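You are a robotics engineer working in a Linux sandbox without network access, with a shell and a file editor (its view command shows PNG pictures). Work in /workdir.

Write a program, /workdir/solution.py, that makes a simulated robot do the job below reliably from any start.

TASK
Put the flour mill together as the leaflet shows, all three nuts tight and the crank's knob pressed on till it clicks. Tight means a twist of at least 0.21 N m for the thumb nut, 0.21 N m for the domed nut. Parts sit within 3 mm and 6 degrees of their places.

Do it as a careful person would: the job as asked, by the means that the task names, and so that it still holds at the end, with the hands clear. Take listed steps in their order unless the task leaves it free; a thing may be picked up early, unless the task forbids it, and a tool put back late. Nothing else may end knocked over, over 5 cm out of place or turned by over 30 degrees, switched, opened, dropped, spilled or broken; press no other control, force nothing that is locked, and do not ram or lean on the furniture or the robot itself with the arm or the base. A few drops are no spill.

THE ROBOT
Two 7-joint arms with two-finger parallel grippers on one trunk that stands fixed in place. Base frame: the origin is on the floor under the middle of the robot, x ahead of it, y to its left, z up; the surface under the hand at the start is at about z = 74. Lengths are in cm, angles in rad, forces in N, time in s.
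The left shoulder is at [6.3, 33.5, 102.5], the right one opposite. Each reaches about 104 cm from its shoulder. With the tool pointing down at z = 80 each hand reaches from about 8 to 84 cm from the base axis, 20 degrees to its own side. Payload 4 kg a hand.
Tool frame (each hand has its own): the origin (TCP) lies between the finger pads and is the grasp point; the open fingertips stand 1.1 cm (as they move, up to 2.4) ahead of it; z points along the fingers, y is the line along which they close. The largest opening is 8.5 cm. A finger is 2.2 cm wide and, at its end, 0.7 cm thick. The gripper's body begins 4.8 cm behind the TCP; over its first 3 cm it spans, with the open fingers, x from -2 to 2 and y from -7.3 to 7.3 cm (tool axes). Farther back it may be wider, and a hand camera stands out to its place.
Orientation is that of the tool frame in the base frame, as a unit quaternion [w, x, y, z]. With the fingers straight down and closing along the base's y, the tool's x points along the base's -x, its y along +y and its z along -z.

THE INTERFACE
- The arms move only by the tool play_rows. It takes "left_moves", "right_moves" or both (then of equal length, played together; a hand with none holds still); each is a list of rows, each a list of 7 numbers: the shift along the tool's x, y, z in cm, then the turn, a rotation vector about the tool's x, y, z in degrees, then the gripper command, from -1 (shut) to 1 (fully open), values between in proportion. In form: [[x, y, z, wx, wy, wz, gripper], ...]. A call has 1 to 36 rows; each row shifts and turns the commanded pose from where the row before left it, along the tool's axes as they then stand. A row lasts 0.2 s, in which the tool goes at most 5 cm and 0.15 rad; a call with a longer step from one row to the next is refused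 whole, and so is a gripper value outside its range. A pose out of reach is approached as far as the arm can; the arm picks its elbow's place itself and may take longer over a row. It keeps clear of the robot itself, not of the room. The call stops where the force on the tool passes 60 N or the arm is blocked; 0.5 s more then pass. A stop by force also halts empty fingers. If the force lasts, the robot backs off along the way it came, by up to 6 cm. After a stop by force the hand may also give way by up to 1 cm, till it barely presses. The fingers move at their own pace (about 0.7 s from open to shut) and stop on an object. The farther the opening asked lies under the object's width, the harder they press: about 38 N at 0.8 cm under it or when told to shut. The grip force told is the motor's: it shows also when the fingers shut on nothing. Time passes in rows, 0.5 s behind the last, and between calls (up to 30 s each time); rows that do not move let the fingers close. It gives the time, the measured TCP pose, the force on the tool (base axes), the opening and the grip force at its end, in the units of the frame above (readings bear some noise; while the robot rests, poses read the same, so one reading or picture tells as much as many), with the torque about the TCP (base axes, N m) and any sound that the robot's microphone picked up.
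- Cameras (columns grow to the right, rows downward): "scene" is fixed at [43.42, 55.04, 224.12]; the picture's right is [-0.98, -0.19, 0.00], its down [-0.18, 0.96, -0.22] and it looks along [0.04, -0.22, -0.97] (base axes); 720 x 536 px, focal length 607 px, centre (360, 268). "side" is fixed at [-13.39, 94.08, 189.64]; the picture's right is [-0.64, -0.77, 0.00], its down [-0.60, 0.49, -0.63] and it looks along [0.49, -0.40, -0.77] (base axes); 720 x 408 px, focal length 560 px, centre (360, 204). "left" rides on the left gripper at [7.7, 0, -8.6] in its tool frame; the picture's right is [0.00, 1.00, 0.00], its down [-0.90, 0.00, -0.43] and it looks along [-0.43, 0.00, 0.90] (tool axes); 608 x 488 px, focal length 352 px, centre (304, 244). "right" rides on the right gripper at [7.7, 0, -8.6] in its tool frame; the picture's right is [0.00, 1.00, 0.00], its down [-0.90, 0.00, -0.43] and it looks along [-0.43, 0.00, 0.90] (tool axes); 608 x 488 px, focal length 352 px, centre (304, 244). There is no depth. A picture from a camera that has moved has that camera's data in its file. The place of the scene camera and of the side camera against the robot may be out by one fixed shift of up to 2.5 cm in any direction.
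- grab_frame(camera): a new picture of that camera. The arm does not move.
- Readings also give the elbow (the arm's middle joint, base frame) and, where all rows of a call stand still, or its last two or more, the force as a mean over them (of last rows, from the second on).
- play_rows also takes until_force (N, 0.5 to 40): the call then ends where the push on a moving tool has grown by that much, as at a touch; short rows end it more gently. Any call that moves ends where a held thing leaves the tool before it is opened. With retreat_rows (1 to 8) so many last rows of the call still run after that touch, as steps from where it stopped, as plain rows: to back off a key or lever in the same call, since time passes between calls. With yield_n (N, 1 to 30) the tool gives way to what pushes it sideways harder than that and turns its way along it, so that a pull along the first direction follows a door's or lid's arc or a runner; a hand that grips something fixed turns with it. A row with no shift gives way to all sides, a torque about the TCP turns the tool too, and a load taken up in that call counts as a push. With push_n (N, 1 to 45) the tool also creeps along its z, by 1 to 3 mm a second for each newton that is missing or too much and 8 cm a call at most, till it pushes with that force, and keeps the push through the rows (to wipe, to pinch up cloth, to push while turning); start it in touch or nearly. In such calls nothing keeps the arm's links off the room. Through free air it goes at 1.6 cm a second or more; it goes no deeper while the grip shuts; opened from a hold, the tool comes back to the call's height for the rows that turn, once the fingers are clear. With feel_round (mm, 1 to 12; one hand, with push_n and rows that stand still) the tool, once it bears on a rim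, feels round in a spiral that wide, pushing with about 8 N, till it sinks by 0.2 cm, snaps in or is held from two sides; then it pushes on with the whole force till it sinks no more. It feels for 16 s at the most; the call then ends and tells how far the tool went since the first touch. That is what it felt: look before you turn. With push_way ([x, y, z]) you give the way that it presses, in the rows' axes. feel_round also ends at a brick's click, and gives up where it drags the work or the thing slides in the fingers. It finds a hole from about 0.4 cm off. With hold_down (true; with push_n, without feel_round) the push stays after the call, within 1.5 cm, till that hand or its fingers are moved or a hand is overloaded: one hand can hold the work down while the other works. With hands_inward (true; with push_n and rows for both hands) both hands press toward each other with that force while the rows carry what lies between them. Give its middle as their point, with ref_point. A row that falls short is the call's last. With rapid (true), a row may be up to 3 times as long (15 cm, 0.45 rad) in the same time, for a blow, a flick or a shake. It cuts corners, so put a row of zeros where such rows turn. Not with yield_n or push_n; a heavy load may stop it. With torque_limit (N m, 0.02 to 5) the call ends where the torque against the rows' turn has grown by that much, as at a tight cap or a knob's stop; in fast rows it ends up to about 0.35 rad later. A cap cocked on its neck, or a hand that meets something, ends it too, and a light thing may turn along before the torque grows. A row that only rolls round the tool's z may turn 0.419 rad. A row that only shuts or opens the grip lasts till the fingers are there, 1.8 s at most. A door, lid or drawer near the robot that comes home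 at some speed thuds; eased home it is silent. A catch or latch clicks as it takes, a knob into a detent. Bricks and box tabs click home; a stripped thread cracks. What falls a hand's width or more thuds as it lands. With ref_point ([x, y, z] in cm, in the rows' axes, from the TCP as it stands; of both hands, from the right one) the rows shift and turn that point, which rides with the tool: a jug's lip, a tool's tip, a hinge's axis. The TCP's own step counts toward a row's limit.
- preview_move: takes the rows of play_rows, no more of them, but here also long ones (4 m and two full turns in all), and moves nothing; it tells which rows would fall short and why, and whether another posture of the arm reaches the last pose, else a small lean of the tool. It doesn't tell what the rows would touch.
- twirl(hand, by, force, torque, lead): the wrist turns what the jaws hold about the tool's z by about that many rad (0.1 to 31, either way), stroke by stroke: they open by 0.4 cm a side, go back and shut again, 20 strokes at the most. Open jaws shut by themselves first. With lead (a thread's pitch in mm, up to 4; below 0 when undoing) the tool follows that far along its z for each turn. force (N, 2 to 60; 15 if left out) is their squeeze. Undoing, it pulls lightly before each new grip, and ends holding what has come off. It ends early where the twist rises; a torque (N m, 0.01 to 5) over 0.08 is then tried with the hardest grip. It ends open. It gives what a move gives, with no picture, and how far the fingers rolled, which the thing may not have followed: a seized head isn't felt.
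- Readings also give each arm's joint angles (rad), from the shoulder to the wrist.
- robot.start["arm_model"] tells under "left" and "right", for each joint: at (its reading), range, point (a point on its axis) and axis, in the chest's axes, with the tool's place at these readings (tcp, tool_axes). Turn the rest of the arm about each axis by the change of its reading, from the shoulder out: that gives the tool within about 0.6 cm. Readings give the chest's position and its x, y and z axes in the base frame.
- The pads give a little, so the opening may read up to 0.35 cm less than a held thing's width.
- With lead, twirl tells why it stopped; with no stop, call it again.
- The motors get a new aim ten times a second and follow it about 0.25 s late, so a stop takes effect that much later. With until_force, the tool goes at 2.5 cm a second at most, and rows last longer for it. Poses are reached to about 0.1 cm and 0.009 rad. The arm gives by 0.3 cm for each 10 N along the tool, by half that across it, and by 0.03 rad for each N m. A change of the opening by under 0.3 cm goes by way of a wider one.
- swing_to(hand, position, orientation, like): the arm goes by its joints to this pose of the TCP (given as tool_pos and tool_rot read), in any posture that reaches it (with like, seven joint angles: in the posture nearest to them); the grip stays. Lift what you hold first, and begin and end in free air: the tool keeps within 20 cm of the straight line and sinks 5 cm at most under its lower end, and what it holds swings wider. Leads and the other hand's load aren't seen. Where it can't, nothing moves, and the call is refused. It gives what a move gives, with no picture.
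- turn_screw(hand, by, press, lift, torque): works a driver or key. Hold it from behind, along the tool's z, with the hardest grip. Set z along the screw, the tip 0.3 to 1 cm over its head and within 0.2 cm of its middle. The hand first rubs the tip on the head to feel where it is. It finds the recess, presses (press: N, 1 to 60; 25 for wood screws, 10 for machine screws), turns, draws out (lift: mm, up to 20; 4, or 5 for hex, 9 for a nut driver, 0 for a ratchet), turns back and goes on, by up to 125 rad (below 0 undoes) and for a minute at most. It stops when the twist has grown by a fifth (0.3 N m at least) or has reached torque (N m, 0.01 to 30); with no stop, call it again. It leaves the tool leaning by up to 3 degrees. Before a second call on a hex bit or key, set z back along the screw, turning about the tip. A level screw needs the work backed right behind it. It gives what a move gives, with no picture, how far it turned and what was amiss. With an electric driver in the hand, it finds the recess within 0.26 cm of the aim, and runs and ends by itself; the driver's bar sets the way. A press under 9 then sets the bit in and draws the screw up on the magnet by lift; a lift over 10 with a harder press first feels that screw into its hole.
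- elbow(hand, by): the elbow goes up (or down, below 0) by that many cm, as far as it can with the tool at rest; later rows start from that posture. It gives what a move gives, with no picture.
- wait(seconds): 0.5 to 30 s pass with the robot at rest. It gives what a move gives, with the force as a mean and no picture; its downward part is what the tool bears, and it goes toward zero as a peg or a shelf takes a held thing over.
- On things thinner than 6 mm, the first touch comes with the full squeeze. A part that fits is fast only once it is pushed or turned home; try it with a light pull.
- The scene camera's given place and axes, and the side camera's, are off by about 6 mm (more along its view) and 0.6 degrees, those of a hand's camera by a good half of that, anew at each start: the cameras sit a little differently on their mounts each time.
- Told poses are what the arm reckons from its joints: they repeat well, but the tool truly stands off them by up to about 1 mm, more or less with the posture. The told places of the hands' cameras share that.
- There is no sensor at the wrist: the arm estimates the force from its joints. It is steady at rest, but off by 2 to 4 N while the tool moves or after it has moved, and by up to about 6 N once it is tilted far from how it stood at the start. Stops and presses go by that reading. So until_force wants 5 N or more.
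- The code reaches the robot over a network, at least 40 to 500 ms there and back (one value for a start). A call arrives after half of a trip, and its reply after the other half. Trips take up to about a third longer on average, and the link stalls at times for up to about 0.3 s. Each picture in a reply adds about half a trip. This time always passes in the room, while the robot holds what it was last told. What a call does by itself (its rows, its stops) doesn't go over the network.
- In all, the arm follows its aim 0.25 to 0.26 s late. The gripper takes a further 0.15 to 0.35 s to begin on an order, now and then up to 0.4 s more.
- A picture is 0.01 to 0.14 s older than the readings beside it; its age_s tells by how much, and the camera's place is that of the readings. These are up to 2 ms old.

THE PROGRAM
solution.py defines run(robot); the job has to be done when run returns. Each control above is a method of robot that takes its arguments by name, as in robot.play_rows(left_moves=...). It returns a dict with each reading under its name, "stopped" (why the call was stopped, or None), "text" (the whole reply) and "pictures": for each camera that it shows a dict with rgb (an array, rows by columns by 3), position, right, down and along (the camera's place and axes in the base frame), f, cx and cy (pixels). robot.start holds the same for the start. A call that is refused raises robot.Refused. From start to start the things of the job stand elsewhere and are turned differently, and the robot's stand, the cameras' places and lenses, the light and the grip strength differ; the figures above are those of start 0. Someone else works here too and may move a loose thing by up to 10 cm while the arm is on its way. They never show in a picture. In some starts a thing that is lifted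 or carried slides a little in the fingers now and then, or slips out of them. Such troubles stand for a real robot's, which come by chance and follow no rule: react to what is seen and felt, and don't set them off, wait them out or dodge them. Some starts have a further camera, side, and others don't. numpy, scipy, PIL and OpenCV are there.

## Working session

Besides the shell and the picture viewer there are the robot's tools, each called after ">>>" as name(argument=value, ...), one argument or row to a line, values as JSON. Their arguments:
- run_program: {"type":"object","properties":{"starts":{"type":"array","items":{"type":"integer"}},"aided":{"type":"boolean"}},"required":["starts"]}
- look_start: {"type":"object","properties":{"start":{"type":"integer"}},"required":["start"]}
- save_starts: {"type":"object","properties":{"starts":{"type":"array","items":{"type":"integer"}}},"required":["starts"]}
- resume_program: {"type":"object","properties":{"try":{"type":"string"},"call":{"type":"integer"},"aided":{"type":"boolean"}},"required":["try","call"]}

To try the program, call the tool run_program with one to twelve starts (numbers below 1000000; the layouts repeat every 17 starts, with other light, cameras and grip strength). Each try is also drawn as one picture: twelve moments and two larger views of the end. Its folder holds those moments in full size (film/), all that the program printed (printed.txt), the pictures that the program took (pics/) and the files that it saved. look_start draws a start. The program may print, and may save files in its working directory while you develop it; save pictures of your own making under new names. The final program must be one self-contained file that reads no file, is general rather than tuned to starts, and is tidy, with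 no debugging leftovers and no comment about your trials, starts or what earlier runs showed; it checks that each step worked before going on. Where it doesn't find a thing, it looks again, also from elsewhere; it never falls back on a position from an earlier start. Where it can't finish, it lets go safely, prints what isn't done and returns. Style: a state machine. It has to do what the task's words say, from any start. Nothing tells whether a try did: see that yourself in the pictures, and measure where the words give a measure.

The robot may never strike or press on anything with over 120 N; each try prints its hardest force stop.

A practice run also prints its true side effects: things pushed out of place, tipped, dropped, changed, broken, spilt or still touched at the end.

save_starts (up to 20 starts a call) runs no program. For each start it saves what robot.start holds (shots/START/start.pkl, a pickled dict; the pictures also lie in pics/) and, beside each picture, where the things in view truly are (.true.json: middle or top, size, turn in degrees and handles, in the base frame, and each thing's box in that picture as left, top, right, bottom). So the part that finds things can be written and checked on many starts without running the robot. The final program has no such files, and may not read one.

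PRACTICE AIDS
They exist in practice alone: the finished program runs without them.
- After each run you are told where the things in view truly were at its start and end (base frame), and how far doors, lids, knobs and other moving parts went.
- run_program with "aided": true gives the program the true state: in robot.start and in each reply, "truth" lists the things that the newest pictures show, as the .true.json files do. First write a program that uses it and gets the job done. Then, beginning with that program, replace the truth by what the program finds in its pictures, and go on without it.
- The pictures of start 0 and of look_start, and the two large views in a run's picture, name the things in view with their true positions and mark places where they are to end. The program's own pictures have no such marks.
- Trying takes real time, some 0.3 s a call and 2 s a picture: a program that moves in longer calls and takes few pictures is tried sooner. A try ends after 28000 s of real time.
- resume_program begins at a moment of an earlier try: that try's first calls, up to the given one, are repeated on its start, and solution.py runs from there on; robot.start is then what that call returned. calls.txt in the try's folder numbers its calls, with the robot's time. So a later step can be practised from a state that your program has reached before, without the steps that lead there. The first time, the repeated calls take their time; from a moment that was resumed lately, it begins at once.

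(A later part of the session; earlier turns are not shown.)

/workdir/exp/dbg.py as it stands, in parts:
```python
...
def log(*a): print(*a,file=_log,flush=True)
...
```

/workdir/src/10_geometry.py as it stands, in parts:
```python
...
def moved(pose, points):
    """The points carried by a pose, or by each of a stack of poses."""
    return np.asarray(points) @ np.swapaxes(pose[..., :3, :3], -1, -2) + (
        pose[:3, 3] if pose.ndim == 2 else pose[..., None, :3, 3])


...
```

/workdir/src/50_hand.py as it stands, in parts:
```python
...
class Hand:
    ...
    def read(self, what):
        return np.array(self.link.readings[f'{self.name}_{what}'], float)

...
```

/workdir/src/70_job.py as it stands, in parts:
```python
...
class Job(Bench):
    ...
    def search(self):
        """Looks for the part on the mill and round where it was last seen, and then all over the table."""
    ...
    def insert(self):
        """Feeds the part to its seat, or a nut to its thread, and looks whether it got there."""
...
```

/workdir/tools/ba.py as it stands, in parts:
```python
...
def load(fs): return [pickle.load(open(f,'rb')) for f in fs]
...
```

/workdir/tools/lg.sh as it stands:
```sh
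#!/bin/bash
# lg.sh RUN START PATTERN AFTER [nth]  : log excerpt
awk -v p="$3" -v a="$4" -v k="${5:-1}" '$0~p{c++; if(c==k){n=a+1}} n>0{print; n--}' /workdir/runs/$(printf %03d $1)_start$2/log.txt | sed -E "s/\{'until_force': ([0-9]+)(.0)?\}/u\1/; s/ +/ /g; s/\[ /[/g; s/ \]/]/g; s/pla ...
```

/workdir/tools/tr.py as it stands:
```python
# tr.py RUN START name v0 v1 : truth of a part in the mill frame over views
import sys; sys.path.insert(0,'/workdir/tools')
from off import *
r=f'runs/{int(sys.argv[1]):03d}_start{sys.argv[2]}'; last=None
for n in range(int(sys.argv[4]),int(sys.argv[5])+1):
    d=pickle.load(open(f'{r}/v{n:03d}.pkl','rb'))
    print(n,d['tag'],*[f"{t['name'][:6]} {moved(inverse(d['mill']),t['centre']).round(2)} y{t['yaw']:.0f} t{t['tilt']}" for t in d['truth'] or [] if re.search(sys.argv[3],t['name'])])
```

```bash
cd /workdir && export OMP_NUM_THREADS=1 OPENBLAS_NUM_THREADS=1; python tools/tr.py 14 47 "spindle|lower|worm" 50 74; cat tools/vw.py; cat tools/off.py
```

```text
50 lpick spindl [-0.07  0.01 90.4 ] y-88 t0 lower  [-13.83  36.23  82.1 ] y-132 t0 feed w [-20.34  26.63  76.7 ] y46 t0
51 lcarry spindl [-0.07  0.01 90.4 ] y-88 t0 lower  [ -0.07   0.11 103.5 ] y1 t1 feed w [-20.34  26.63  76.7 ] y46 t0
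52 linsert spindl [ 0.11  0.03 90.4 ] y-88 t0 lower  [-0.19 -0.07 98.3 ] y1 t0 feed w [-20.16  26.65  76.7 ] y46 t0
53 linsert spindl [ 0.02  0.19 90.4 ] y-85 t0 lower  [ 0.02  0.19 84.3 ] y5 t0 feed w [-20.23  26.55  76.7 ] y46 t0
54 lcheck spindl [ 0.02  0.19 90.4 ] y-85 t0 lower  [ 0.02  0.19 84.3 ] y5 t0 feed w [-20.23  26.55  76.7 ] y46 t0
55 lapproach spindl [ 0.02  0.23 90.4 ] y-85 t0 lower  [ 0.02  0.23 84.3 ] y5 t0 feed w [-20.22  26.61  76.7 ] y46 t0
56 lpick spindl [ 0.02  0.23 90.4 ] y-85 t0 lower  [ 0.02  0.23 84.3 ] y5 t0 feed w [-20.22  26.61  82.7 ] y46 t0
57 lcarry spindl [ 0.02  0.23 90.4 ] y-85 t0 lower  [ 0.02  0.23 84.3 ] y5 t0 feed w [  0.22   0.13 104.1 ] y90 t0
58 linsert spindl [ 0.07  0.18 90.4 ] y-85 t0 lower  [ 0.07  0.18 84.3 ] y5 t0 feed w [ -0.33   0.08 101.5 ] y90 t0
59 linsert spindl [ 0.19 -0.03 90.4 ] y-86 t1 lower  [ 0.09  0.07 84.3 ] y4 t1 feed w [ -0.21   0.07 101.5 ] y89 t1
60 linsert spindl [ 0.07  0.06 90.4 ] y-86 t0 lower  [ 0.07  0.16 84.3 ] y4 t0 feed w [-0.23  0.06 98.9 ] y93 t1
61 linsert spindl [ 0.05  0.01 90.4 ] y-88 t0 lower  [ 0.05  0.01 84.3 ] y2 t0 feed w [-0.15  0.01 98.9 ] y90 t1
62 linsert spindl [ 0.07  0.09 90.4 ] y-87 t0 lower  [ 0.07  0.09 84.3 ] y3 t0 feed w [-0.13  0.19 98.9 ] y95 t1
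63 linsert spindl [ 0.15 -0.02 90.4 ] y-88 t1 lower  [ 0.05 -0.03 84.3 ] y2 t1 feed w [ 0.05 -0.03 98.9 ] y89 t1
64 lcarry spindl [ 0.05 -0.03 90.4 ] y-88 t0 lower  [ 0.05  0.07 84.3 ] y2 t0 feed w [ -0.15  -0.13 104.2 ] y90 t0
65 linsert spindl [ 0.04 -0.03 90.4 ] y-88 t0 lower  [ 0.04  0.07 84.3 ] y2 t0 feed w [-0.26 -0.04 98.9 ] y90 t0
66 linsert spindl [ 0.04  0.08 90.4 ] y-88 t0 lower  [ 0.04  0.08 84.3 ] y2 t0 feed w [-0.16 -0.03 98.9 ] y89 t1
67 linsert spindl [ 0.03 -0.04 90.4 ] y-90 t0 lower  [ 0.03 -0.04 84.3 ] y0 t0 feed w [-0.17 -0.05 98.9 ] y96 t1
68 linsert spindl [-0.05 -0.02 90.4 ] y-90 t1 lower  [-0.05 -0.02 84.3 ] y0 t1 feed w [-0.35 -0.03 98.9 ] y96 t1
69 lset_down spindl [ 0.05 -0.02 90.4 ] y-90 t0 lower  [ 0.05 -0.02 84.3 ] y0 t0 feed w [-14.85  -0.5   82.8 ] y-179 t0
70 rapproach spindl [ 0.05 -0.02 90.4 ] y-90 t0 lower  [ 0.05 -0.02 84.3 ] y0 t0 feed w [-14.84  -0.6   76.7 ] y-178 t0
71 rpick spindl [ 0.05 -0.02 90.4 ] y-90 t0 lower  [ 0.05 -0.02 84.3 ] y0 t0 feed w [-14.95  -0.51  82.6 ] y-178 t0
72 rcarry spindl [ 0.05 -0.02 90.4 ] y-90 t0 lower  [ 0.05 -0.02 84.3 ] y0 t0 feed w [ -0.15   0.28 104.1 ] y179 t0
73 rinsert spindl [ 0.14  0.38 90.4 ] y-91 t2 lower  [ 0.05  0.18 84.3 ] y-1 t2 feed w [ 0.05  0.28 86.9 ] y179 t0
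74 rcheck spindl [ 0.05 -0.02 90.4 ] y-92 t0 lower  [ 0.05 -0.12 84.3 ] y-2 t0 feed w [-0.05 -0.02 86.7 ] y178 t0
from off import *
r=glob.glob(f'runs/{int(sys.argv[1]):03d}_start{sys.argv[2]}')[0]; ims=[]
F=[]; f=open(r+'/fits.pkl','rb')
try:
    while 1: F.append(pickle.load(f))
except EOFError: pass
for a in sys.argv[3:]:
    n=int(re.match(r'\d+',a)[0]); v=lv(f'{r}/v{n:03d}.pkl'); it={x[3]+x[2]:(getattr(globals()[x[3]],'shape',globals()[x[3]]),x[5],()) for x in sorted(F,key=lambda x:x[6]) if x[0]==n}
    it=list(it.values())
    if 'm' in a: it.append((MILL,v.d['mill'],()))
    ims.append(label(overlay(v,it,500,box=None if 'z' in a else (304,244,304),dots='n' not in a),f"{n} {v.d['tag']}"))
show(ims,min(3,len(ims)))
import glob,pickle,sys,re,json
for f in sorted(glob.glob('/workdir/src/*.py')): exec(compile(open(f).read(),f,'exec'))
np.set_printoptions(suppress=True,precision=3,linewidth=170)
def lv(f):
    d=pickle.load(open(f,'rb')); T=d['told']
    v=View(dict(right=T[:3,0],down=T[:3,1],along=T[:3,2],position=T[:3,3],rgb=cv2.imdecode(d['png'],1),f=d['focal'],cx=d['middle'][0]+.5,cy=d['middle'][1]+.5))
    v.pose=d['pose']; v.d=d; v.tool=T@inverse(CAMERA_MOUNT); v.file=f
    if 'width' in d: v.blockers=[s.at(v.tool) for s in hand_solids(d['width'])]
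    return v
def overlay(v,items,size=600,pad=15,box=None,dots=True):
    P=[v.trace(s,p,sol)[1] for s,p,sol in items]; P=np.vstack(P) if P else np.zeros((0,2))
    if box is None:
        if len(P): c=(P.min(0)+P.max(0))/2; r=(P.max(0)-P.min(0)).max()/2+pad
        else: c=np.array([304,244]); r=304
    else: c=np.array(box[:2]); r=box[2]
    k=size/2/r; A=np.array([[k,0,size/2-k*c[0]],[0,k,size/2-k*c[1]]])
    im=cv2.warpAffine(v.rgb,A,(size,size),flags=cv2.INTER_CUBIC)
    if dots:
      for p in P: cv2.circle(im,tuple(np.round((A@[*p,1])*8).astype(int)),8 if size>=400 else 5,(0,120,255),-1,cv2.LINE_AA,3)
    return im
def label(im,t): cv2.putText(im,t,(3,13),0,.42,(0,0,0),3,cv2.LINE_AA); cv2.putText(im,t,(3,13),0,.42,(0,255,255),1,cv2.LINE_AA); return im
def show(ims,cols=3,out='/workdir/v/a.png'):
    ims=list(ims); ims+=[ims[0]*0]*(-len(ims)%cols)
    cv2.imwrite(out,np.vstack([np.hstack(ims[i:i+cols]) for i in range(0,len(ims),cols)])[...,::-1])
def truth(s):
    T={}
    for f in glob.glob(f'/workdir/shots/{s%17}/pics/*.true.json'):
        for t in json.load(open(f))['things']: T[(t['name'],tuple(t['centre']))]=t
    return list(T.values())
```

```bash
cd /workdir && export OMP_NUM_THREADS=1 OPENBLAS_NUM_THREADS=1; python tools/vw.py 14 47 57z 64z 74; grep -c "wiggle" runs/014*/log.txt; grep -h "SETBACK" runs/014*/log.txt | sort | uniq -c | sort -rn
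```

```text
runs/014_start34/log.txt:1
runs/014_start35/log.txt:4
runs/014_start37/log.txt:5
runs/014_start38/log.txt:2
runs/014_start39/log.txt:1
runs/014_start40/log.txt:3
runs/014_start44/log.txt:2
runs/014_start45/log.txt:3
runs/014_start47/log.txt:13
runs/014_start48/log.txt:1
      3 !! SETBACK pick domed nut it is no longer between the fingers
      3 !! SETBACK carry stone case the left arm was held up
      2 !! SETBACK set_down lower millstone the left arm was held up
      2 !! SETBACK pick thumb nut the left hand was held up
      2 !! SETBACK pick drawer the fingers met something
      2 !! SETBACK pick bridge bar it is no longer between the fingers
      2 !! SETBACK insert feed worm it does not go on
      2 !! SETBACK check feed worm it is not in its place
      2 !! SETBACK carry lower millstone the left arm was held up
      2 !! SETBACK carry bridge bar the left arm was held up
      2 !! SETBACK approach drawer it is no longer where it was
      2 !! SETBACK approach domed nut it is no longer where it was
      1 !! SETBACK tighten domed nut it does not get tight
      1 !! SETBACK set_down drawer the left arm was held up
      1 !! SETBACK set_down domed nut the left arm was held up
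      1 !! SETBACK pick upper millstone the left hand was held up
      1 !! SETBACK pick thumb nut it is no longer between the fingers
      1 !! SETBACK pick lower millstone the left hand was held up
      1 !! SETBACK pick bridge bar the left hand was held up
      1 !! SETBACK insert crank it is no longer between the fingers
      1 !! SETBACK carry lower millstone the right arm was held up
      1 !! SETBACK carry feed worm the left arm was held up
      1 !! SETBACK carry drawer the left hand was held up
      1 !! SETBACK carry bearing the left arm was held up
      1 !! SETBACK approach stone case it is no longer where it was
      1 !! SETBACK approach knob it is no longer where it was
      1 !! SETBACK approach feed worm the right arm was held up
      1 !! SETBACK approach domed nut no grasp suits it
      1 !! SETBACK approach domed nut it lies the other way up
      1 !! SETBACK approach crank no grasp suits it
      1 !! SETBACK approach crank it is no longer where it was
```

View /workdir/v/a.png

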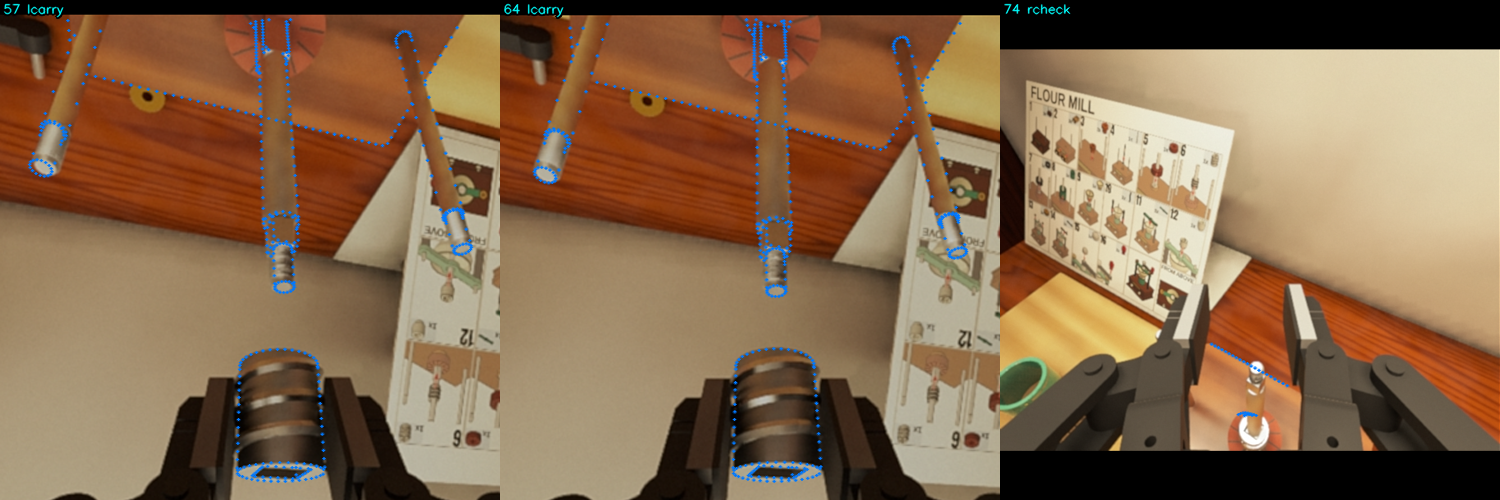

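```bash
cd /workdir && export OMP_NUM_THREADS=1 OPENBLAS_NUM_THREADS=1; cat > tools/t8.py <<'E'
import sys; sys.path.insert(0,'/workdir/tools')
from off import *
import collections
R=collections.defaultdict(list)
num=lambda s: np.array([float(x) for x in s.split()])
for r in sorted(glob.glob('runs/014_start*')+glob.glob('runs/012_start*')):
    L=open(r+'/log.txt').read().split('\n'); mv=None
    for i,l in enumerate(L):
        if l.startswith('    move'): mv=l
        if l.startswith('CARRY'):
            name=re.match(r'CARRY (.*) cpu',l)[1]; j=i+1; blk=[]
            while j<len(L) and L[j].startswith(' '): blk.append(L[j]); j+=1
            b='\n'.join(blk); m=re.search(r'lead_in \[(.*)\]',b); t=re.search(r'look v(\d+)',b); e=re.search(r'fit inspect_load \w+ sup \S+ c \[(.*?)\]',b)
            if not(m and t and e) or 'sight_spindle' not in b: continue
            d=pickle.load(open(f'{r}/v{int(t[1]):03d}.pkl','rb')); d2=pickle.load(open(f'{r}/v{int(t[1])+1:03d}.pkl','rb'))
            T={x['name']:x for x in d['truth'] or []}; sp=[x for k,x in T.items() if 'spindle' in k]; pt=[x for k,x in T.items() if name in k]
            if not(sp and pt) or name=='crank': continue
            eh=(moved(d['mill'],num(e[1]))-pt[0]['centre'])[:2]; es=d2['mill'][:2,3]-sp[0]['centre'][:2]; li=num(m[1])[:2]
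            k=j+1; w=0
            while k<len(L) and L[k].startswith(' '): w+='wiggle' in L[k]; k+=1
            lean=re.search(r'fam \(\d, \d+, (-?\d+)',mv)[1]
            R[name,lean].append((np.linalg.norm(es+li-eh),np.linalg.norm(es-eh),np.linalg.norm(es+.5*li-eh),w,sp[0]['tilt']))
for k,v in sorted(R.items()):
    v=np.array(v); print(k,len(v),'rms with/without/half',np.sqrt((v[:,:3]**2).mean(0)).round(2),'max',v[:,:3].max(0).round(2),'wiggles',v[:,3].sum(),'tilt',v[:,4].mean().round(1))
E
python tools/t8.py; grep -h -B0 "wiggle" runs/014*/log.txt | wc -l; for f in runs/014*/log.txt; do awk '/^INSERT/{n=$2" "$3} /wiggle/{print n,$3,$5}' $f; done | sort | uniq -c
```

```text
('bush', '0') 15 rms with/without/half [0.07 0.11 0.08] max [0.13 0.2  0.15] wiggles 0.0 tilt 0.0
('bush', '15') 3 rms with/without/half [0.11 0.17 0.14] max [0.14 0.23 0.18] wiggles 0.0 tilt 0.0
('bush', '25') 2 rms with/without/half [0.07 0.12 0.05] max [0.08 0.14 0.06] wiggles 0.0 tilt 0.0
('feed worm', '-35') 5 rms with/without/half [0.26 0.19 0.22] max [0.41 0.28 0.33] wiggles 8.0 tilt 0.0
('feed worm', '55') 15 rms with/without/half [0.06 0.16 0.1 ] max [0.1  0.36 0.18] wiggles 2.0 tilt 0.0
('feed worm', '70') 2 rms with/without/half [0.04 0.22 0.11] max [0.05 0.31 0.15] wiggles 0.0 tilt 0.0
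('lower millstone', '-35') 4 rms with/without/half [0.2  0.16 0.18] max [0.4  0.25 0.32] wiggles 2.0 tilt 0.0
('lower millstone', '55') 15 rms with/without/half [0.07 0.11 0.08] max [0.11 0.17 0.12] wiggles 3.0 tilt 0.0
('lower millstone', '70') 1 rms with/without/half [0.03 0.08 0.05] max [0.03 0.08 0.05] wiggles 0.0 tilt 0.0
('upper millstone', '-35') 9 rms with/without/half [0.1  0.13 0.11] max [0.21 0.19 0.16] wiggles 4.0 tilt 0.0
('upper millstone', '55') 12 rms with/without/half [0.07 0.12 0.09] max [0.16 0.21 0.15] wiggles 2.0 tilt 0.0
69
      1 bridge bar 1.05 0.25
      1 bridge bar 1.08 0.25
      1 bridge bar 1.14 0.25
      1 crank cpu 3.02 0.25
      1 drawer cpu 3.65 0.25
      1 drawer cpu 4.80 0.25
      1 drawer cpu 4.88 0.25
      1 feed worm 12.02 0.25
      1 feed worm 12.03 0.37
      1 feed worm 12.03 0.49
      1 feed worm 12.04 0.25
      1 feed worm 12.04 0.37
      1 feed worm 12.04 0.49
      1 feed worm 12.14 0.25
      1 feed worm 14.57 0.25
      1 feed worm 14.59 0.37
      1 feed worm 2.49 0.25
      1 hopper cpu 1.21 0.25
      1 lower millstone 13.83 0.25
      1 lower millstone 13.96 0.25
      1 lower millstone 14.00 0.37
      1 lower millstone 14.02 0.49
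      1 lower millstone 4.28 0.25
      1 pillar cpu 12.65 0.25
      1 pillar cpu 12.71 0.25
      1 pillar cpu 12.76 0.25
      1 pillar cpu 12.80 0.25
      1 pillar cpu 12.82 0.25
      1 pillar cpu 12.86 0.25
      1 stone case 2.93 0.25
      1 stone case 2.95 0.37
      1 stone case 3.02 0.25
      1 stone case 3.43 0.25
      1 stone case 4.51 0.25
      1 stone case 4.55 0.25
```

```bash
cd /workdir && cat src/60_planner.py; cat tools/sim.py tools/par.sh tools/ed.py
```

```text
# ---------------------------------------------------------------- choosing grasps

# A grasp that works at one place: the fingers' opening, and the posture in which to hover before it.
Option = namedtuple('Option', 'cost grasp opening posture')
# A pick with one hand, where to set the part down (None means its seat), and whether it is to topple there.
Move = namedtuple('Move', 'cost hand option target topples', defaults=[False])
NO_MOVE = Move(np.inf, None, None, None)
# Attitudes from which a long, flat part falls upright; the gentler ones come first.
TOPPLING = [turn('x', 45), turn('x', -45)], [turn('y', -60)]
HOVER = 6.0
STRAIGHT_UP = line(0 * UP, HOVER * UP)


def options(hand, grasps, pose, lane, solids, slacks=(2.2, 0.8), margin=0.25):
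    """The grasps of a part at a pose from which the hand can draw back through the offsets of `lane`."""
    tools = pose @ np.array([grasp.tool for grasp in grasps])
    widths = np.array([grasp.width for grasp in grasps])
    costs = np.array([grasp.cost for grasp in grasps]) + 6 * np.abs(tools[:, 2, 1])
    costs += 0.15 * np.maximum(-np.sign(hand.chain.shoulder[1]) * (tools[:, 1, 3] - 25 * tools[:, 1, 2]) - 15, 0)
    openings = np.zeros(len(grasps))
    sensible = (tools[:, 2, 2] < 0.1) & (np.abs(tools[:, 2, 1]) < [grasp.slope for grasp in grasps])
    for width, (rank, slack) in itertools.product(set(widths), enumerate(slacks)):
        rows = np.flatnonzero(sensible & (widths == width) & (openings == 0))
        balls = np.vstack([hand_balls(min(width + slack, WIDEST)), hand_balls(width)])
        pads = balls[:, 3] < 0.4
        room = np.full(len(grasps), 1.5)
        for offset in lane:
            centres = moved(tools[rows], balls[:, :3]) + offset
            room[rows] = np.minimum(room[rows], clearance(solids + hand.body, centres[:, ~pads], balls[~pads, 3], 1.5))
            pad_room = clearance(solids, centres[:, pads], balls[pads, 3], 0.5) + 0.17
            rows = rows[np.minimum(room[rows], pad_room) > margin]
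        openings[rows] = min(width + slack, WIDEST)
        beside = clearance(solids, moved(tools[rows], balls[pads, :3]) + 0.4 * UP, balls[pads, 3], 0.5)
        costs[rows] += 1.5 * rank + 1.2 * (1.5 - room[rows]) ** 2 + 8 * (0.5 - beside)
    rows = np.flatnonzero(openings)
    if not len(rows):
        return []
    strains, postures = hand.reach(np.stack([shift(*lane[-1]) @ tools[rows], tools[rows]], 1), solids, margin)
    return sorted((Option(costs[row] + strain, grasps[row], openings[row], posture)
                   for row, strain, posture in zip(rows, strains, postures) if np.isfinite(strain)),
                  key=lambda option: option.cost)


def free_spots(tray, kind, solids, away_from=None):
    """Roomy spots of the tray, those near the mill's front first; away from points, they keep off that front too."""
    spots = np.array([(x, y, BOARD + 1.3) for x in (-15, -12, -8, -4, 0) for y in range(-38, 39, 2)])
    standing = [solid for solid in solids if solid.pose[2, 3] > BOARD]
    room = clearance(standing, moved(tray, spots)[:, None], enough=3.5 + kind.shape.size / 2)
    merit = room - 0.1 * np.abs(spots[:, 1])
    if away_from is not None:
        gaps = np.linalg.norm(moved(tray, spots)[:, None] - away_from, axis=2).min(1)
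        merit[np.minimum(np.abs(spots[:, 1]) - 11, gaps - 6) < kind.shape.size / 2] = -np.inf
    for _ in range(4):
        best = spots[merit.argmax()]
        merit[np.linalg.norm(spots - best, axis=1) < 7] = -np.inf
        yield best


class Planner:
    """Finds the next move that brings a part nearer to its seat: straight there, or to a free spot of the tray."""

    def __init__(self, hands, tray, part, way_out, seat, lane, solids):
        self.hands, self.tray, self.kind, self.solids = hands, tray, part.kind, solids
        self.attitude = placed(part.pose, 0)
        spots = np.vstack([thinned(self.kind.shape.points, 150), self.kind.shape.core[:50]])
        clear = {}
        for grasp in self.kind.grasps:
            if grasp.family not in clear:
                balls = hand_balls(grasp.width)
                balls = balls[balls[:, 2] < -2]
                gaps = np.linalg.norm(moved(grasp.tool, balls[:, :3])[:, None] - spots, axis=2) - balls[:, 3:]
                clear[grasp.family] = gaps.min() > 0.1
        self.grasps = [grasp for grasp in self.kind.grasps if clear[grasp.family]]
        failures = [sum(np.abs(part.pose @ grasp.tool - tool).max() < 0.45 for tool in part.failed_grasps)
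                    for grasp in self.grasps]
        self.start = self.place(part.pose, [grasp._replace(cost=grasp.cost + 3 * count ** 2)
                                            for grasp, count in zip(self.grasps, failures)], way_out)
        firm = [grasp for grasp in self.grasps
                if grasp.cost < FETCH_ONLY and (self.kind not in NUTS or grasp.tool[2, 2] < -0.99)]
        self.seat = self.place(seat, firm, lane, (0.8,))

    def place(self, pose, grasps=None, lane=STRAIGHT_UP, slacks=(2.2, 0.8)):
        """The best option at a pose for each hand and each distinct way to hold the part."""
        return {(hand, option.grasp.family, option.grasp.spin % (self.kind.period or 1)): option for hand in self.hands
                for option in options(hand, grasps or self.grasps, pose, lane, self.solids, slacks)[::-1]}

    @staticmethod
    def link(first, second, target=None, onward=0.0):
        moves = [Move(first[key].cost + second[key].cost + onward, key[0], first[key], target)
                 for key in first if key in second and np.isfinite(onward)]
        return min(moves, key=lambda move: move.cost, default=NO_MOVE)

    def stages(self, spot, attitudes, yaws=range(0, 360, 45)):
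        """The part resting at a spot of the tray in each of the attitudes, with its options there."""
        shape, found = self.kind.shape, []
        for attitude, yaw in itertools.product(attitudes, yaws):
            pose = turn('z', yaw) @ attitude @ shift(*-shape.centre)
            pose = self.tray @ shift(*spot[:2], BOARD - moved(pose, shape.points)[:, 2].min()) @ pose
            if clearance(self.solids, moved(pose, shape.points) + 0.7 * UP) > 0.6:
                found.append((pose, self.place(pose)))
        return found

    def set_down(self, spot, aside):
        """The best move to a spot: to stand upright, or else half way there, to topple, or just as the part lies."""
        period, lying, all_round = self.kind.period, self.kind.lying, range(0, 360, 45)
        unturned = max([np.eye(4), *lying, turn('x', 180)], key=lambda each: each[2] @ self.attitude[2])
        tiers = [([np.eye(4)], range(0, period or 1, 30 if period == 90 else 45), False), (lying[:1], all_round, False),
                 *((attitudes, all_round, True) for attitudes in TOPPLING if period > 90),
                 ([unturned], all_round, False)]
        later = []
        for attitudes, yaws, topples in tiers:
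            moves, reached = [], []
            for pose, place in self.stages(spot, attitudes, yaws):
                if pose[2, 2] > 0.999:
                    onward = 0 if aside else self.link(place, self.seat).cost
                elif topples:
                    onward = 12 + 10 * abs(pose[2, 0])
                else:
                    onward = 0.6 * min((self.link(place, then).cost + rest for then, rest in later), default=np.inf)
                moves.append(self.link(self.start, place, pose, onward + 5)._replace(topples=topples))
                reached.append((place, onward + 5))
            if any(move.hand for move in moves):
                return min(moves, key=lambda move: move.cost)
            later += reached
        return NO_MOVE

    def next_move(self, away_from=None, is_started=False):
        """A part that is only to be taken away from some points, or is not upright, is set down on the tray first."""
        aside = away_from is not None
        is_ready = self.attitude[2, 2] > 0.999 or is_started or self.kind is SPINDLE
        best = self.link(self.start, {} if aside else self.seat, onward=0 if is_ready else 25)
        for spot in free_spots(self.tray, self.kind, self.solids, away_from):
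            if best.cost < (11 if best.target is None else 23) or not self.start:
                break
            best = min(best, self.set_down(spot, aside), key=lambda move: move.cost)
        return best
"""kinematic dry run: python tools/sim.py STARTS"""
import off,types,time,traceback
from data import *
from find1 import KN
G=vars(off)
class Fake:
    Refused=KeyError
    def __init__(s,st):
        s.start=st; s.r={k:v for k,v in st.items() if k!='pictures'}; s.n=0; s.looks=0; s.notes=[]
    def hand(s,h): return getattr(s.job,h)
    def T(s,h): return s.hand(h).chain.links(np.array([s.r[h+'_joint angles']]))[2][0]
    def set(s,h,q):
        s.r=dict(s.r); s.r[h+'_joint angles']=list(q); T=s.T(h); s.r[h+'_tool_pos']=T[:3,3]; s.r[h+'_tool_rot']=quaternion(T); s.r['stopped']=None; s.r['text']=''
        c=s.hand(h).chain
        if min((q-c.low).min(),(c.high-q).min())<0: s.note('limit')
        return s.r
    def note(s,t):
        t=f'{t}:{s.job.part.kind.name[:5] if s.job.part else ""}:{s.state}'
        if t not in s.notes: s.notes.append(t)
    def swing_to(s,hand,like,**k): s.n+=1; return s.set(hand,np.array(like))
    def play_rows(s,left_moves=None,right_moves=None,**k):
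        s.n+=1; h='left' if left_moves else 'right'; H=s.hand(h); T=s.T(h); q=np.array(s.r[h+'_joint angles']); j=s.job; stop=None
        for row in left_moves or right_moves:
            T=T@shift(*row[:3])@twist(np.radians(row[3:6])); q=H.chain.polished(q,T); s.set(h,q)
            if distance(T,s.T(h))>.2: s.note('short')
            if s.state=='insert' and j.height<0.01 and 'until_force' in k: stop='touch'; break
        L=H.load; H.load=np.zeros((0,4)); op=H.opening; H.opening=0
        g=H.gaps(q[None],j.obstacles(H,j.part if H is j.hand else j.the(CRANK)))[0]; H.load=L; H.opening=op
        if g<-.12: s.note(f'hit{g:.1f}')
        w=(row[6]+1)/2*WIDEST
        if w<.01: w=j.move.option.grasp.width if (s.state=='pick' or j.held is not None) and H is j.hand else (.75 if H is j.helper else 0)
        s.r[h+'_gripper_width']=w; s.r['stopped']=stop; s.r['heard']='snap' if s.state=='press' else ''
        return s.r
    def twirl(s,hand,**k):
        s.r['stopped']='torque'; return s.r
    def wait(s,**k): return s.r
    def grab_frame(s,camera):
        s.looks+=1; C=s.T(camera)@CAMERA_MOUNT
        return dict(pictures={camera:dict(s.start['pictures'][camera],position=C[:3,3],right=C[:3,0],down=C[:3,1],along=C[:3,2])})
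G['fit']=lambda v,sh,p,*a,**k:(p,.9); G['sweep']=lambda v,sh,p,*a,**k:p; G['likeness']=lambda *a:.9; G['fit_held']=lambda v,k,p,*a:(p,.9)
Bench.is_other_way_up=lambda *a:False
def setup(s):
    st=pickle.load(open(f'shots/{s%17}/start.pkl','rb')); R=Fake(st); j=R.job=Job(R); j.tray=j.mill=views_of(s)[0].mill; j.unseen=[]; R.state=''
    for h in('left','right'): j.link.readings=R.set(h,np.array(st[h+'_joint angles']))
    for n,p in pickle.load(open(f'v/found{s}.pkl','rb')):
        if p is not None: next(q for q in j.parts if q.kind is KN[n] and q.pose is None).pose=settled(KN[n],p)
    j.the(SPINDLE).pose=j.mill@shift(2.7,-17.2,75.2)
    if s==10: j.the(DOMED_NUT).pose=j.mill@shift(13,-28,76.2)@turn('x',180)
    return R,j
def go(R,j,tag):
    t0=time.time(); state=State.CHOOSE; o=''
    while state is not State.END:
        R.state=state.name.lower()
        try: state=getattr(j,R.state)()
        except Setback as e: o+=f' !!{R.state} {j.part.kind.name}: {e}'; break
        if state is State.PICK: m=j.move; o+=f" {j.part.kind.name[:3]}{'' if j.part is j.loose[0] else '*'}:{m.hand.name[0]}{m.option.grasp.family[3]}"
    print(tag,f'{time.time()-t0:.0f}s calls {R.n} looks {R.looks}',o if '-v' in sys.argv or '!!' in o else '',*R.notes,flush=True)
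if __name__=='__main__':
    for s in ARGS: go(*setup(s),s)
#!/bin/bash
# par.sh tool [flags]: runs the tool on all saved layouts in two processes
export OMP_NUM_THREADS=1 OPENBLAS_NUM_THREADS=1; t=$1; shift
python tools/$t.py 0 1 2 3 4 5 7 "$@" > /tmp/a.txt 2>&1 & python tools/$t.py 8 9 10 11 13 14 15 "$@" >/tmp/b.txt 2>&1; wait; cat /tmp/a.txt /tmp/b.txt
def edit(f,*pairs):
    s=open(f).read()
    for a,b in pairs:
        assert a in s,(f,a)
        s=s.replace(a,b)
    open(f,'w').write(s)
def between(f,a,b,new):
    s=open(f).read(); i=s.index(a); j=s.index(b,i+1) if b else len(s)
    open(f,'w').write(s[:i]+new+s[j:])
```

```bash
cd /workdir && W=150 tools/lg.sh 14 40 "^APPROACH drawer" 50 | grep -v "swing"; grep -n "SETBACK" runs/014_start40/log.txt; grep -B6 "approach feed worm the right arm" runs/014*/log.txt | cut -c1-330
```

```text
APPROACH drawer cpu 45 
 #55 148s l p1 [-23.47 38.55 112.02] F [0 0 -1] w 6.43 
 look v21 call 58 TRUE [0.19 17.28 76.9] yaw -90.0 tilt 0 z [75.2, 78.7] TRUE [0.18 26.48 76.9] yaw -90.0 tilt 0 z [75.2, 78.7]
 fit measure DRAWER sup 0.67 c [0.24 17.22 76.95] d [0.01 -0.02 0.] rot [0 0 -0.1] yaw -0.1 tilt 0.0
 fit measure DRAWER sup 0.67 c [0.24 17.22 76.95] d [0.01 -0.02 -0.] rot [0 0 -0.1] yaw -0.1 tilt 0.0
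 likeness 0.67
 move left cost 4.0 fam (0, 0, 0, 1.15) w 5.6 spin 0 open 6.4 -> None
PICK drawer cpu 45 
 #59 156s l p2 [-2.02 17.2 83.16] F [0 1 0] w 6.43 
 #60 159s l p11 u8 [-2.03 17.24 78.21] F [1 0 0] w 6.43 
 #61 160s l p2 [-2.01 17.24 78.24] F [1 1 0] w 6.43 
 #62 162s l p1 [-2.01 17.26 78.25] F [1 0 0] w 5.64 
 #63 165s l p7 [-2.03 17.22 84.15] F [0 2 -1] w 5.64 part [0.22 17.22 81.1] 
 look v22 call 64 TRUE [0.09 17.28 82.8] yaw -90.0 tilt 0 z [81.1, 84.6] TRUE [0.18 26.48 76.9] yaw -90.0 tilt 0 z [75.2, 78.7]
 fit load DRAWER sup 0.65 c [0.22 17.2 82.86] d [-0.01 0 -0.] rot [0 -0.5 0.1] yaw 0.0 tilt 0.6
CARRY drawer cpu 47 
 look v23 call 72 TRUE [-13.4 4.77 82.8] yaw -90.0 tilt 2 z [80.8, 84.8] TRUE [0.18 26.48 76.9] yaw -90.0 tilt 0 z [75.2, 78.7]
 fit load DRAWER sup 0.69 c [-13.34 4.68 82.82] d [0 0 -0.08] rot [0 1.1 -0.1] yaw -0.0 tilt 0.9
 fit track BODY sup 0.55 c [-1.17 0 85.99] d [-0.06 0 -0.] rot [0 0 0.1] yaw -0.0 tilt 0.0
 fit track BODY sup 0.54 c [-1.17 -0.16 85.99] d [0.04 0.04 -0.] rot [0 0 0.] yaw -0.0 tilt 0.0
 #73 182s l p2 [-15.55 4.69 84.46] F [1 0 -1] w 5.64 part [-13.3 4.68 81.34] 
 #74 184s l p4 [-15.58 4.71 79.45] F [1 0 1] w 5.64 part [-13.33 4.7 76.33] 
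 #75 185s l p2 [-15.07 4.76 79.46] F [0 -1 0] w 5.64 part [-12.82 4.75 76.34] 
 lead_in [0 0 0.15]
INSERT drawer cpu 49 
 #76 190s l p20 u7 [-11.08 4.69 79.44] F [0 0 0] w 5.64 part [-8.83 4.68 76.32] 
 #77 193s l p10 u7 [-9.21 4.67 79.46] F [0 1 -1] w 5.64 part [-6.96 4.66 76.34] 
 look v24 call 78 TRUE [-7.03 4.78 78.1] yaw -90.0 tilt 1 z [76.2, 79.9] TRUE [0.27 26.48 76.9] yaw -90.0 tilt 0 z [75.2, 78.7]
 fit load DRAWER sup 0.49 c [-6.95 4.7 78.08] d [0 0 0.] rot [0 0 0.] yaw -0.0 tilt 0.1
RELEASE drawer cpu 51 
 #79 196s l p1 [-9.2 4.69 79.46] F [0 1 -1] w 6.53 
 #80 199s l p12 u12 [-9.15 4.7 85.52] F [0 1 -1] w 6.53 
SHUT drawer cpu 51 
 #81 201s l p1 [-9.23 4.7 85.47] F [0 1 -1] w 0.0 
 #83 206s l p13 u8 [-15.41 4.71 79.8] F [1 0 0] w 0.0 
 #84 210s l p19 u10 [-9.93 4.69 79.81] F [-1 0 0] w 0.0 
 #85 214s l p11 u7 [-9.23 4.68 79.77] F [-1 0 0] w 0.0 TOUCH 
 #86 216s l p6 [-15.48 4.72 85.78] F [1 1 -1] w 0.0 
CHECK drawer cpu 51 
 look v25 call 87 TRUE [-2.33 4.68 77.9] yaw -90.0 tilt 0 z [76.2, 79.7] TRUE [0.27 26.48 76.9] yaw -90.0 tilt 0 z [75.2, 78.7]
150:!! SETBACK pick drawer the fingers met something
177:!! SETBACK pick drawer the fingers met something
355:!! SETBACK carry bearing the left arm was held up
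921:!! SETBACK pick bridge bar the left hand was held up
1223:!! SETBACK set_down domed nut the left arm was held up
runs/014_start37/log.txt-    fit fit_square LOWER_STONE sup 0.81 c [-0.03  0.14 84.3 ] d [-0.  0. -0.] rot [0. 0. 0.] yaw -127.7 tilt 0.0
runs/014_start37/log.txt-    likeness 0.85
runs/014_start37/log.txt-CHOOSE lower millstone cpu 174 {'wswing_to': 408, 'wgrab_frame': 105, 'wplay_rows': 438}
runs/014_start37/log.txt-APPROACH feed worm cpu 174 
runs/014_start37/log.txt-  #351 888s r play_1  [ -0.86   0.25 105.14] F [-2 -1  1] w 4.68   
runs/014_start37/log.txt-  #353 894s r play_16  [-15.01 -14.86  84.01] F [-2 -1  2] w 4.68   
runs/014_start37/log.txt:!! SETBACK approach feed worm the right arm was held up
```

```bash
cd /workdir && sed -n 138,200p runs/014_start40/log.txt | grep -v swing | cut -c1-200; echo; grep -A12 "approach feed worm the right arm" runs/014_start37/log.txt | cut -c1-200; sed -n 351,354p runs/014_start37/calls.txt | cut -c1-400; grep -A14 "^# 353 " runs/014_start37/full.txt | cut -c1-500
```

```text
  #91 228s l play_1  [-2.24 26.41 84.35] F [1 1 1] w 7.85   
  look v26 call 92 TRUE [-2.35  4.68 77.9 ] yaw -90.0 tilt 0 z [76.2, 79.7] TRUE [ 0.25 26.48 76.9 ] yaw -90.0 tilt 0 z [75.2, 78.7]
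    fit measure DRAWER sup 0.68 c [ 0.32 26.46 76.95] d [0.   0.02 0.  ] rot [-0.   0.  -0.1] yaw -0.1 tilt 0.0
    fit measure DRAWER sup 0.68 c [ 0.32 26.46 76.95] d [0.   0.02 0.  ] rot [-0.   0.  -0.1] yaw -0.0 tilt 0.0
    likeness 0.68
    move left cost 1.3 fam (0, 0, 15, 1.15) w 5.6 spin 0 open 7.8 -> None
PICK drawer cpu 54 
  #93 230s l play_2  [-2.22 26.51 83.35] F [0 0 2] w 7.85   
  #94 233s l play_10 {'until_force': 8} [-1.98 26.67 79.59] F [1 2 0] w 7.85  TOUCH 
!! SETBACK pick drawer the fingers met something
RECOVER drawer cpu 54 
  #95 236s l play_10 {'until_force': 12} [-1.75 26.79 84.52] F [-1  0  1] w 7.85   
SEARCH drawer cpu 54 
  #97 239s l play_1  [-4.43 21.28 94.83] F [0 0 0] w 8.52   
  look v27 call 98 TRUE [-2.35  4.68 77.9 ] yaw -90.0 tilt 0 z [76.2, 79.7] TRUE [ 0.25 26.48 76.9 ] yaw -90.0 tilt 0 z [75.2, 78.7]
  look v28 call 100 TRUE [-2.35  4.68 77.9 ] yaw -90.0 tilt 0 z [76.2, 79.7] TRUE [ 0.25 26.48 76.9 ] yaw -90.0 tilt 0 z [75.2, 78.7]
  look v29 call 102 TRUE [-2.35  4.68 77.9 ] yaw -90.0 tilt 0 z [76.2, 79.7] TRUE [ 0.25 26.48 76.9 ] yaw -90.0 tilt 0 z [75.2, 78.7]
  look v30 call 104 TRUE [-2.35  4.68 77.9 ] yaw -90.0 tilt 0 z [76.2, 79.7] TRUE [ 0.25 26.48 76.9 ] yaw -90.0 tilt 0 z [75.2, 78.7]
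    seen drawer 0.71 [ 0.3 26.5 77. ] t0 | 0.40 [ 3.9 26.5 77. ] t1 | 0.21 [ 2.3 26.5 77. ] t1 |
    found drawer (array([ 0.34, 26.47, 76.95]), 0)
APPROACH drawer cpu 59 
  #105 252s l play_1  [ 2.62 32.93 94.11] F [-1  1 -2] w 7.85   
  look v31 call 107 TRUE [-2.35  4.68 77.9 ] yaw -90.0 tilt 0 z [76.2, 79.7] TRUE [ 0.25 26.48 76.9 ] yaw -90.0 tilt 0 z [75.2, 78.7]
    fit measure DRAWER sup 0.66 c [ 0.28 26.48 76.95] d [-0.06  0.    0.  ] rot [-0. -0.  0.] yaw -0.1 tilt 0.0
    fit measure DRAWER sup 0.66 c [ 0.28 26.48 76.95] d [0.04 0.   0.  ] rot [-0. -0.  0.] yaw -0.1 tilt 0.0
    likeness 0.66
    move left cost 2.3 fam (0, 180, 0, 1.15) w 5.6 spin 0 open 7.8 -> None
PICK drawer cpu 60 
  #108 266s l play_2  [-2.   26.47 83.14] F [1 1 0] w 7.85   
  #109 269s l play_10 {'until_force': 8} [-1.93 26.47 78.99] F [1 1 2] w 7.85  TOUCH 
!! SETBACK pick drawer the fingers met something
RECOVER drawer cpu 60 
  #110 272s l play_11 {'until_force': 12} [-1.91 26.47 84.14] F [0 0 1] w 7.85   
SEARCH drawer cpu 60 
  #112 275s l play_1  [-8.44 23.65 95.9 ] F [ 1  1 -1] w 8.52   
  look v32 call 113 TRUE [-2.35  4.68 77.9 ] yaw -90.0 tilt 0 z [76.2, 79.7] TRUE [ 0.25 26.48 76.9 ] yaw -90.0 tilt 0 z [75.2, 78.7]
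  look v33 call 115 TRUE [-2.35  4.68 77.9 ] yaw -90.0 tilt 0 z [76.2, 79.7] TRUE [ 0.25 26.48 76.9 ] yaw -90.0 tilt 0 z [75.2, 78.7]
  look v34 call 117 TRUE [-2.35  4.68 77.9 ] yaw -90.0 tilt 0 z [76.2, 79.7] TRUE [ 0.25 26.48 76.9 ] yaw -90.0 tilt 0 z [75.2, 78.7]
  look v35 call 119 TRUE [-2.35  4.68 77.9 ] yaw -90.0 tilt 0 z [76.2, 79.7] TRUE [ 0.25 26.48 76.9 ] yaw -90.0 tilt 0 z [75.2, 78.7]
    seen drawer 0.65 [ 0.3 26.4 76.9] t1 | 0.54 [ 2.1 26.5 76.9] t1 | 0.29 [ 2.1 26.5 76.9] t2 |
  look v36 call 121 TRUE [-2.35  4.68 77.9 ] yaw -90.0 tilt 0 z [76.2, 79.7] TRUE [ 0.25 26.48 76.9 ] yaw -90.0 tilt 0 z [75.2, 78.7]
  look v37 call 123 TRUE [-2.35  4.68 77.9 ] yaw -90.0 tilt 0 z [76.2, 79.7] TRUE [ 0.25 26.48 76.9 ] yaw -90.0 tilt 0 z [75.2, 78.7]
  look v38 call 125 TRUE [-2.35  4.68 77.9 ] yaw -90.0 tilt 0 z [76.2, 79.7] TRUE [ 0.25 26.48 76.9 ] yaw -90.0 tilt 0 z [75.2, 78.7]
  look v39 call 128 TRUE [-2.35  4.68 77.9 ] yaw -90.0 tilt 0 z [76.2, 79.7] TRUE [ 0.25 26.48 76.9 ] yaw -90.0 tilt 0 z [75.2, 78.7]

!! SETBACK approach feed worm the right arm was held up
RECOVER feed worm cpu 175 
SEARCH feed worm cpu 175 
  #354 896s r swing  [-26.42 -19.12  93.75] F [0 1 1] w 4.68   
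  #355 898s r play_1  [-26.4  -19.1   93.75] F [0 1 1] w 8.52   
  look v85 call 356 TRUE [-14.98 -14.13  76.7 ] yaw -119.0 tilt 0 z [75.2, 78.2]
  #357 901s r swing  [-23.1   -9.08  94.12] F [-1 -1  2] w 8.52   
  look v86 call 358 TRUE [-14.98 -14.13  76.7 ] yaw -119.0 tilt 0 z [75.2, 78.2]
  #359 904s r swing  [-12.62 -17.5   94.18] F [-2  0  1] w 8.52   
  look v87 call 360 TRUE [-14.98 -14.13  76.7 ] yaw -119.0 tilt 0 z [75.2, 78.2]
  #361 906s r swing  [-16.48  -9.02  93.67] F [-1  0  3] w 8.52   
  look v88 call 362 TRUE [-14.98 -14.13  76.7 ] yaw -119.0 tilt 0 z [75.2, 78.2]
    seen feed worm 0.53 [-15.  -14.2  76.7] t0 | 0.53 [-15.  -14.2  76.7] t0 | 0.42 [-15.  -14.3  76.8] t5 |
351 887.7 s play_rows
352 893.6 s play_rows
353 896.3 s swing_to
354 898.0 s play_rows
# 353 play_rows time_s: 893.6
left_tool_pos: [35.03, 60.93, 112.0]
left_tool_rot: [0.001, 1.0, -0.003, -0.002]
left_ft_force: [-3.4, 0.7, -0.7]
left_moment: [-0.16, -0.37, 0.1]
left_gripper_width: 5.56
left_grip_force: 0.1
left_joint angles: [-0.771, 0.215, -0.005, 1.377, 0.002, 1.553, 0.771]
left_elbow: [12.12, 39.7, 143.6]
right_tool_pos: [38.27, 12.58, 84.06]
right_tool_rot: [0.008, 0.885, -0.015, 0.465]
right_ft_force: [-1.5, -1.1, 2.5]
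right_moment: [0.45, 0.19, 0.22]
right_gripper_width: 4.68
right_grip_force: 0.1
```

```bash
cd /workdir && grep -B14 -A14 "carry drawer the left hand was held up" runs/014_start35/log.txt | grep -v swing| cut -c1-330
```

```text
  look v28 call 105 TRUE [-2.26  4.72 77.9 ] yaw -90.0 tilt 0 z [76.2, 79.7] TRUE [-13.36  -4.58  82.9 ] yaw -90.0 tilt 1 z [81.1, 84.7]
    fit inspect_load DRAWER sup 0.69 c [-13.26  -4.74  82.9 ] d [ 0.06 -0.    0.03] rot [ 0.   0.1 -0. ] yaw 0.1 tilt 0.1
    fit track BODY sup 0.65 c [-1.05  0.   85.99] d [ 0.05  0.   -0.  ] rot [-0.   0.  -0.1] yaw -0.2 tilt 0.0
    fit track BODY sup 0.65 c [-1.05 -0.01 85.99] d [-0.04 -0.01 -0.  ] rot [-0.  -0.   0.3] yaw -0.2 tilt 0.0
  #106 234s l play_2  [-15.71  -4.59  84.35] F [ 2  0 -3] w 5.63 part [-13.31  -4.66  81.38]  
  #107 236s l play_4  [-15.65  -4.65  80.46] F [-3  1 31] w 5.63 part [-13.2   -4.71  77.53]  
  #108 237s l play_2  [-15.6   -4.67  80.42] F [-8  3 58] w 5.63 part [-13.17  -4.73  77.48]  
  #109 238s l play_2  [-15.56  -4.67  80.43] F [ 0 -1  6] w 5.63 part [-13.13  -4.73  77.49] stopped in row 2 (left hand): the force on the tool passed its limit at 68 N (the readings are from after the stop); the commanded pose is now the measured one {'stops so far': '1, the hardest at 68 N'}
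!! SETBACK carry drawer the left hand was held up
RECOVER drawer cpu 60 
  #110 240s l play_8 {'until_force': 12} [-15.47  -4.65  84.07] F [ 3  0 -1] w 5.63 part [-13.04  -4.71  81.13]  {'stops so far': '1, the hardest at 68 N'}
CARRY drawer cpu 60 
  look v29 call 112 TRUE [-2.32  4.71 77.9 ] yaw -90.0 tilt 0 z [76.2, 79.7] TRUE [-13.7   -4.62  81.1 ] yaw -90.0 tilt 6 z [78.8, 83.4]
    fit inspect_load DRAWER sup 0.36 c [-13.46  -4.75  81.51] d [-0.09 -0.01 -1.49] rot [-0.   0.3  0.2] yaw 0.0 tilt 0.4
    lead_in [0.   0.   0.15]
CARRY drawer cpu 61 
  look v30 call 114 TRUE [-2.32  4.71 77.9 ] yaw -90.0 tilt 0 z [76.2, 79.7] TRUE [-13.5   -4.61  82.5 ] yaw -90.0 tilt 6 z [80.2, 84.9]
    fit inspect_load DRAWER sup 0.66 c [-13.41  -4.74  82.59] d [-0.12  0.01 -0.36] rot [-0.  -5.1 -0.1] yaw -0.1 tilt 5.1
    fit track BODY sup 0.68 c [-1.06 -0.03 85.99] d [ 0.04 -0.03 -0.  ] rot [ 0.  0. -0.] yaw -0.2 tilt 0.0
    fit track BODY sup 0.53 c [-1.06  0.13 85.99] d [ 0.04  0.03 -0.  ] rot [-0.  -0.  -0.1] yaw -0.2 tilt 0.0
  #115 247s l play_2  [-15.23  -4.65  86.29] F [ 2 -2 -3] w 5.63 part [-13.31  -4.7   81.31]  {'stops so far': '1, the hardest at 68 N'}
```

```bash
cd /workdir && diff -rq src old/src_014
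export OMP_NUM_THREADS=1 OPENBLAS_NUM_THREADS=1; python tools/vw.py 14 40 26n 31n 28n; cp v/a.png v/b.png; python tools/vw.py 14 35 28n 29n 30n; python - <<'E'
import cv2,numpy as np
cv2.imwrite('/workdir/v/a.png',np.vstack([cv2.imread('/workdir/v/b.png')[40:460],cv2.imread('/workdir/v/a.png')[40:460]]))
E
python tools/tr.py 14 40 "." 26 26 | fold -w 200; python tools/tr.py 14 35 "." 28 29 | fold -w 200
```

```text
26 lapproach flour  [-2.35  4.68 77.9 ] y-90 t0 flour  [ 0.25 26.48 76.9 ] y-90 t0 bronze [-15.05 -40.92  76.4 ] y-5 t0 spindl [  2.65 -17.12  84.8 ] y-90 t0 lower  [-6.45 44.98 75.8 ] y27 t24 feed w 
[-21.25  35.68  76.7 ] y-104 t0 upper  [-5.85 36.58 76.  ] y-90 t0 stone  [-13.85  29.08  77.9 ] y-90 t0 hopper [-7.45 18.48 78.7 ] y-91 t0 black  [  2.65 -24.42  81.1 ] y-90 t0 black  [  2.65 -31.22 
 81.1 ] y-90 t0 bridge [-16.65 -27.92  76.5 ] y-90 t0 white  [-14.95 -15.82  76.7 ] y-10 t0 crank [-10.15 -21.82  77.8 ] y-90 t0 thumb  [ 9.05  3.48 74.7 ] y0 t0 thumb  [11.65 -6.22 74.7 ] y-9 t0
28 lcarry flour  [-2.26  4.72 77.9 ] y-90 t0 flour  [-13.36  -4.58  82.9 ] y-90 t1 bronze [  2.56 -48.08  75.2 ] y177 t0 spindl [  2.85 -17.08  84.8 ] y-90 t0 lower  [ 1.22 45.22 75.7 ] y62 t22 feed w
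 [-6.18 45.52 75.5 ] y125 t0 upper  [-5.67 36.62 76.  ] y-90 t0 stone  [-15.67  41.72  77.9 ] y-14 t0 hopper [-13.67  18.12  78.7 ] y-90 t0 black  [  2.85 -24.38  81.1 ] y-90 t0 black  [  2.85 -31.18 
 81.1 ] y-90 t0 bridge [-16.45 -27.89  76.5 ] y-90 t0 white  [ -1.74 -42.58  76.7 ] y-52 t0 crank [ 9.24  4.42 75.8 ] y89 t0 thumb  [ -7.15 -13.48  75.9 ] y-161 t0 thumb  [  7.06 -34.88  75.9 ] y75 t0
29 lcarry flour  [-2.32  4.71 77.9 ] y-90 t0 flour  [-13.7   -4.62  81.1 ] y-90 t6 bronze [  2.62 -48.07  75.2 ] y177 t0 spindl [  2.83 -17.07  84.8 ] y-90 t0 lower  [ 1.07 45.22 75.7 ] y62 t22 feed w
 [-6.33 45.5  75.5 ] y125 t0 upper  [-5.81 36.61 76.  ] y-90 t0 stone  [-15.82  41.68  77.9 ] y-14 t0 hopper [-13.76  18.08  78.7 ] y-90 t0 black  [  2.85 -24.37  81.1 ] y-90 t0 black  [  2.87 -31.17 
 81.1 ] y-90 t0 bridge [-16.44 -27.92  76.5 ] y-90 t0 white  [ -1.7  -42.58  76.7 ] y-52 t0 crank [ 9.18  4.45 75.8 ] y89 t0 thumb  [ -7.17 -13.5   75.9 ] y-161 t0 thumb  [  7.08 -34.86  75.9 ] y75 t0
```

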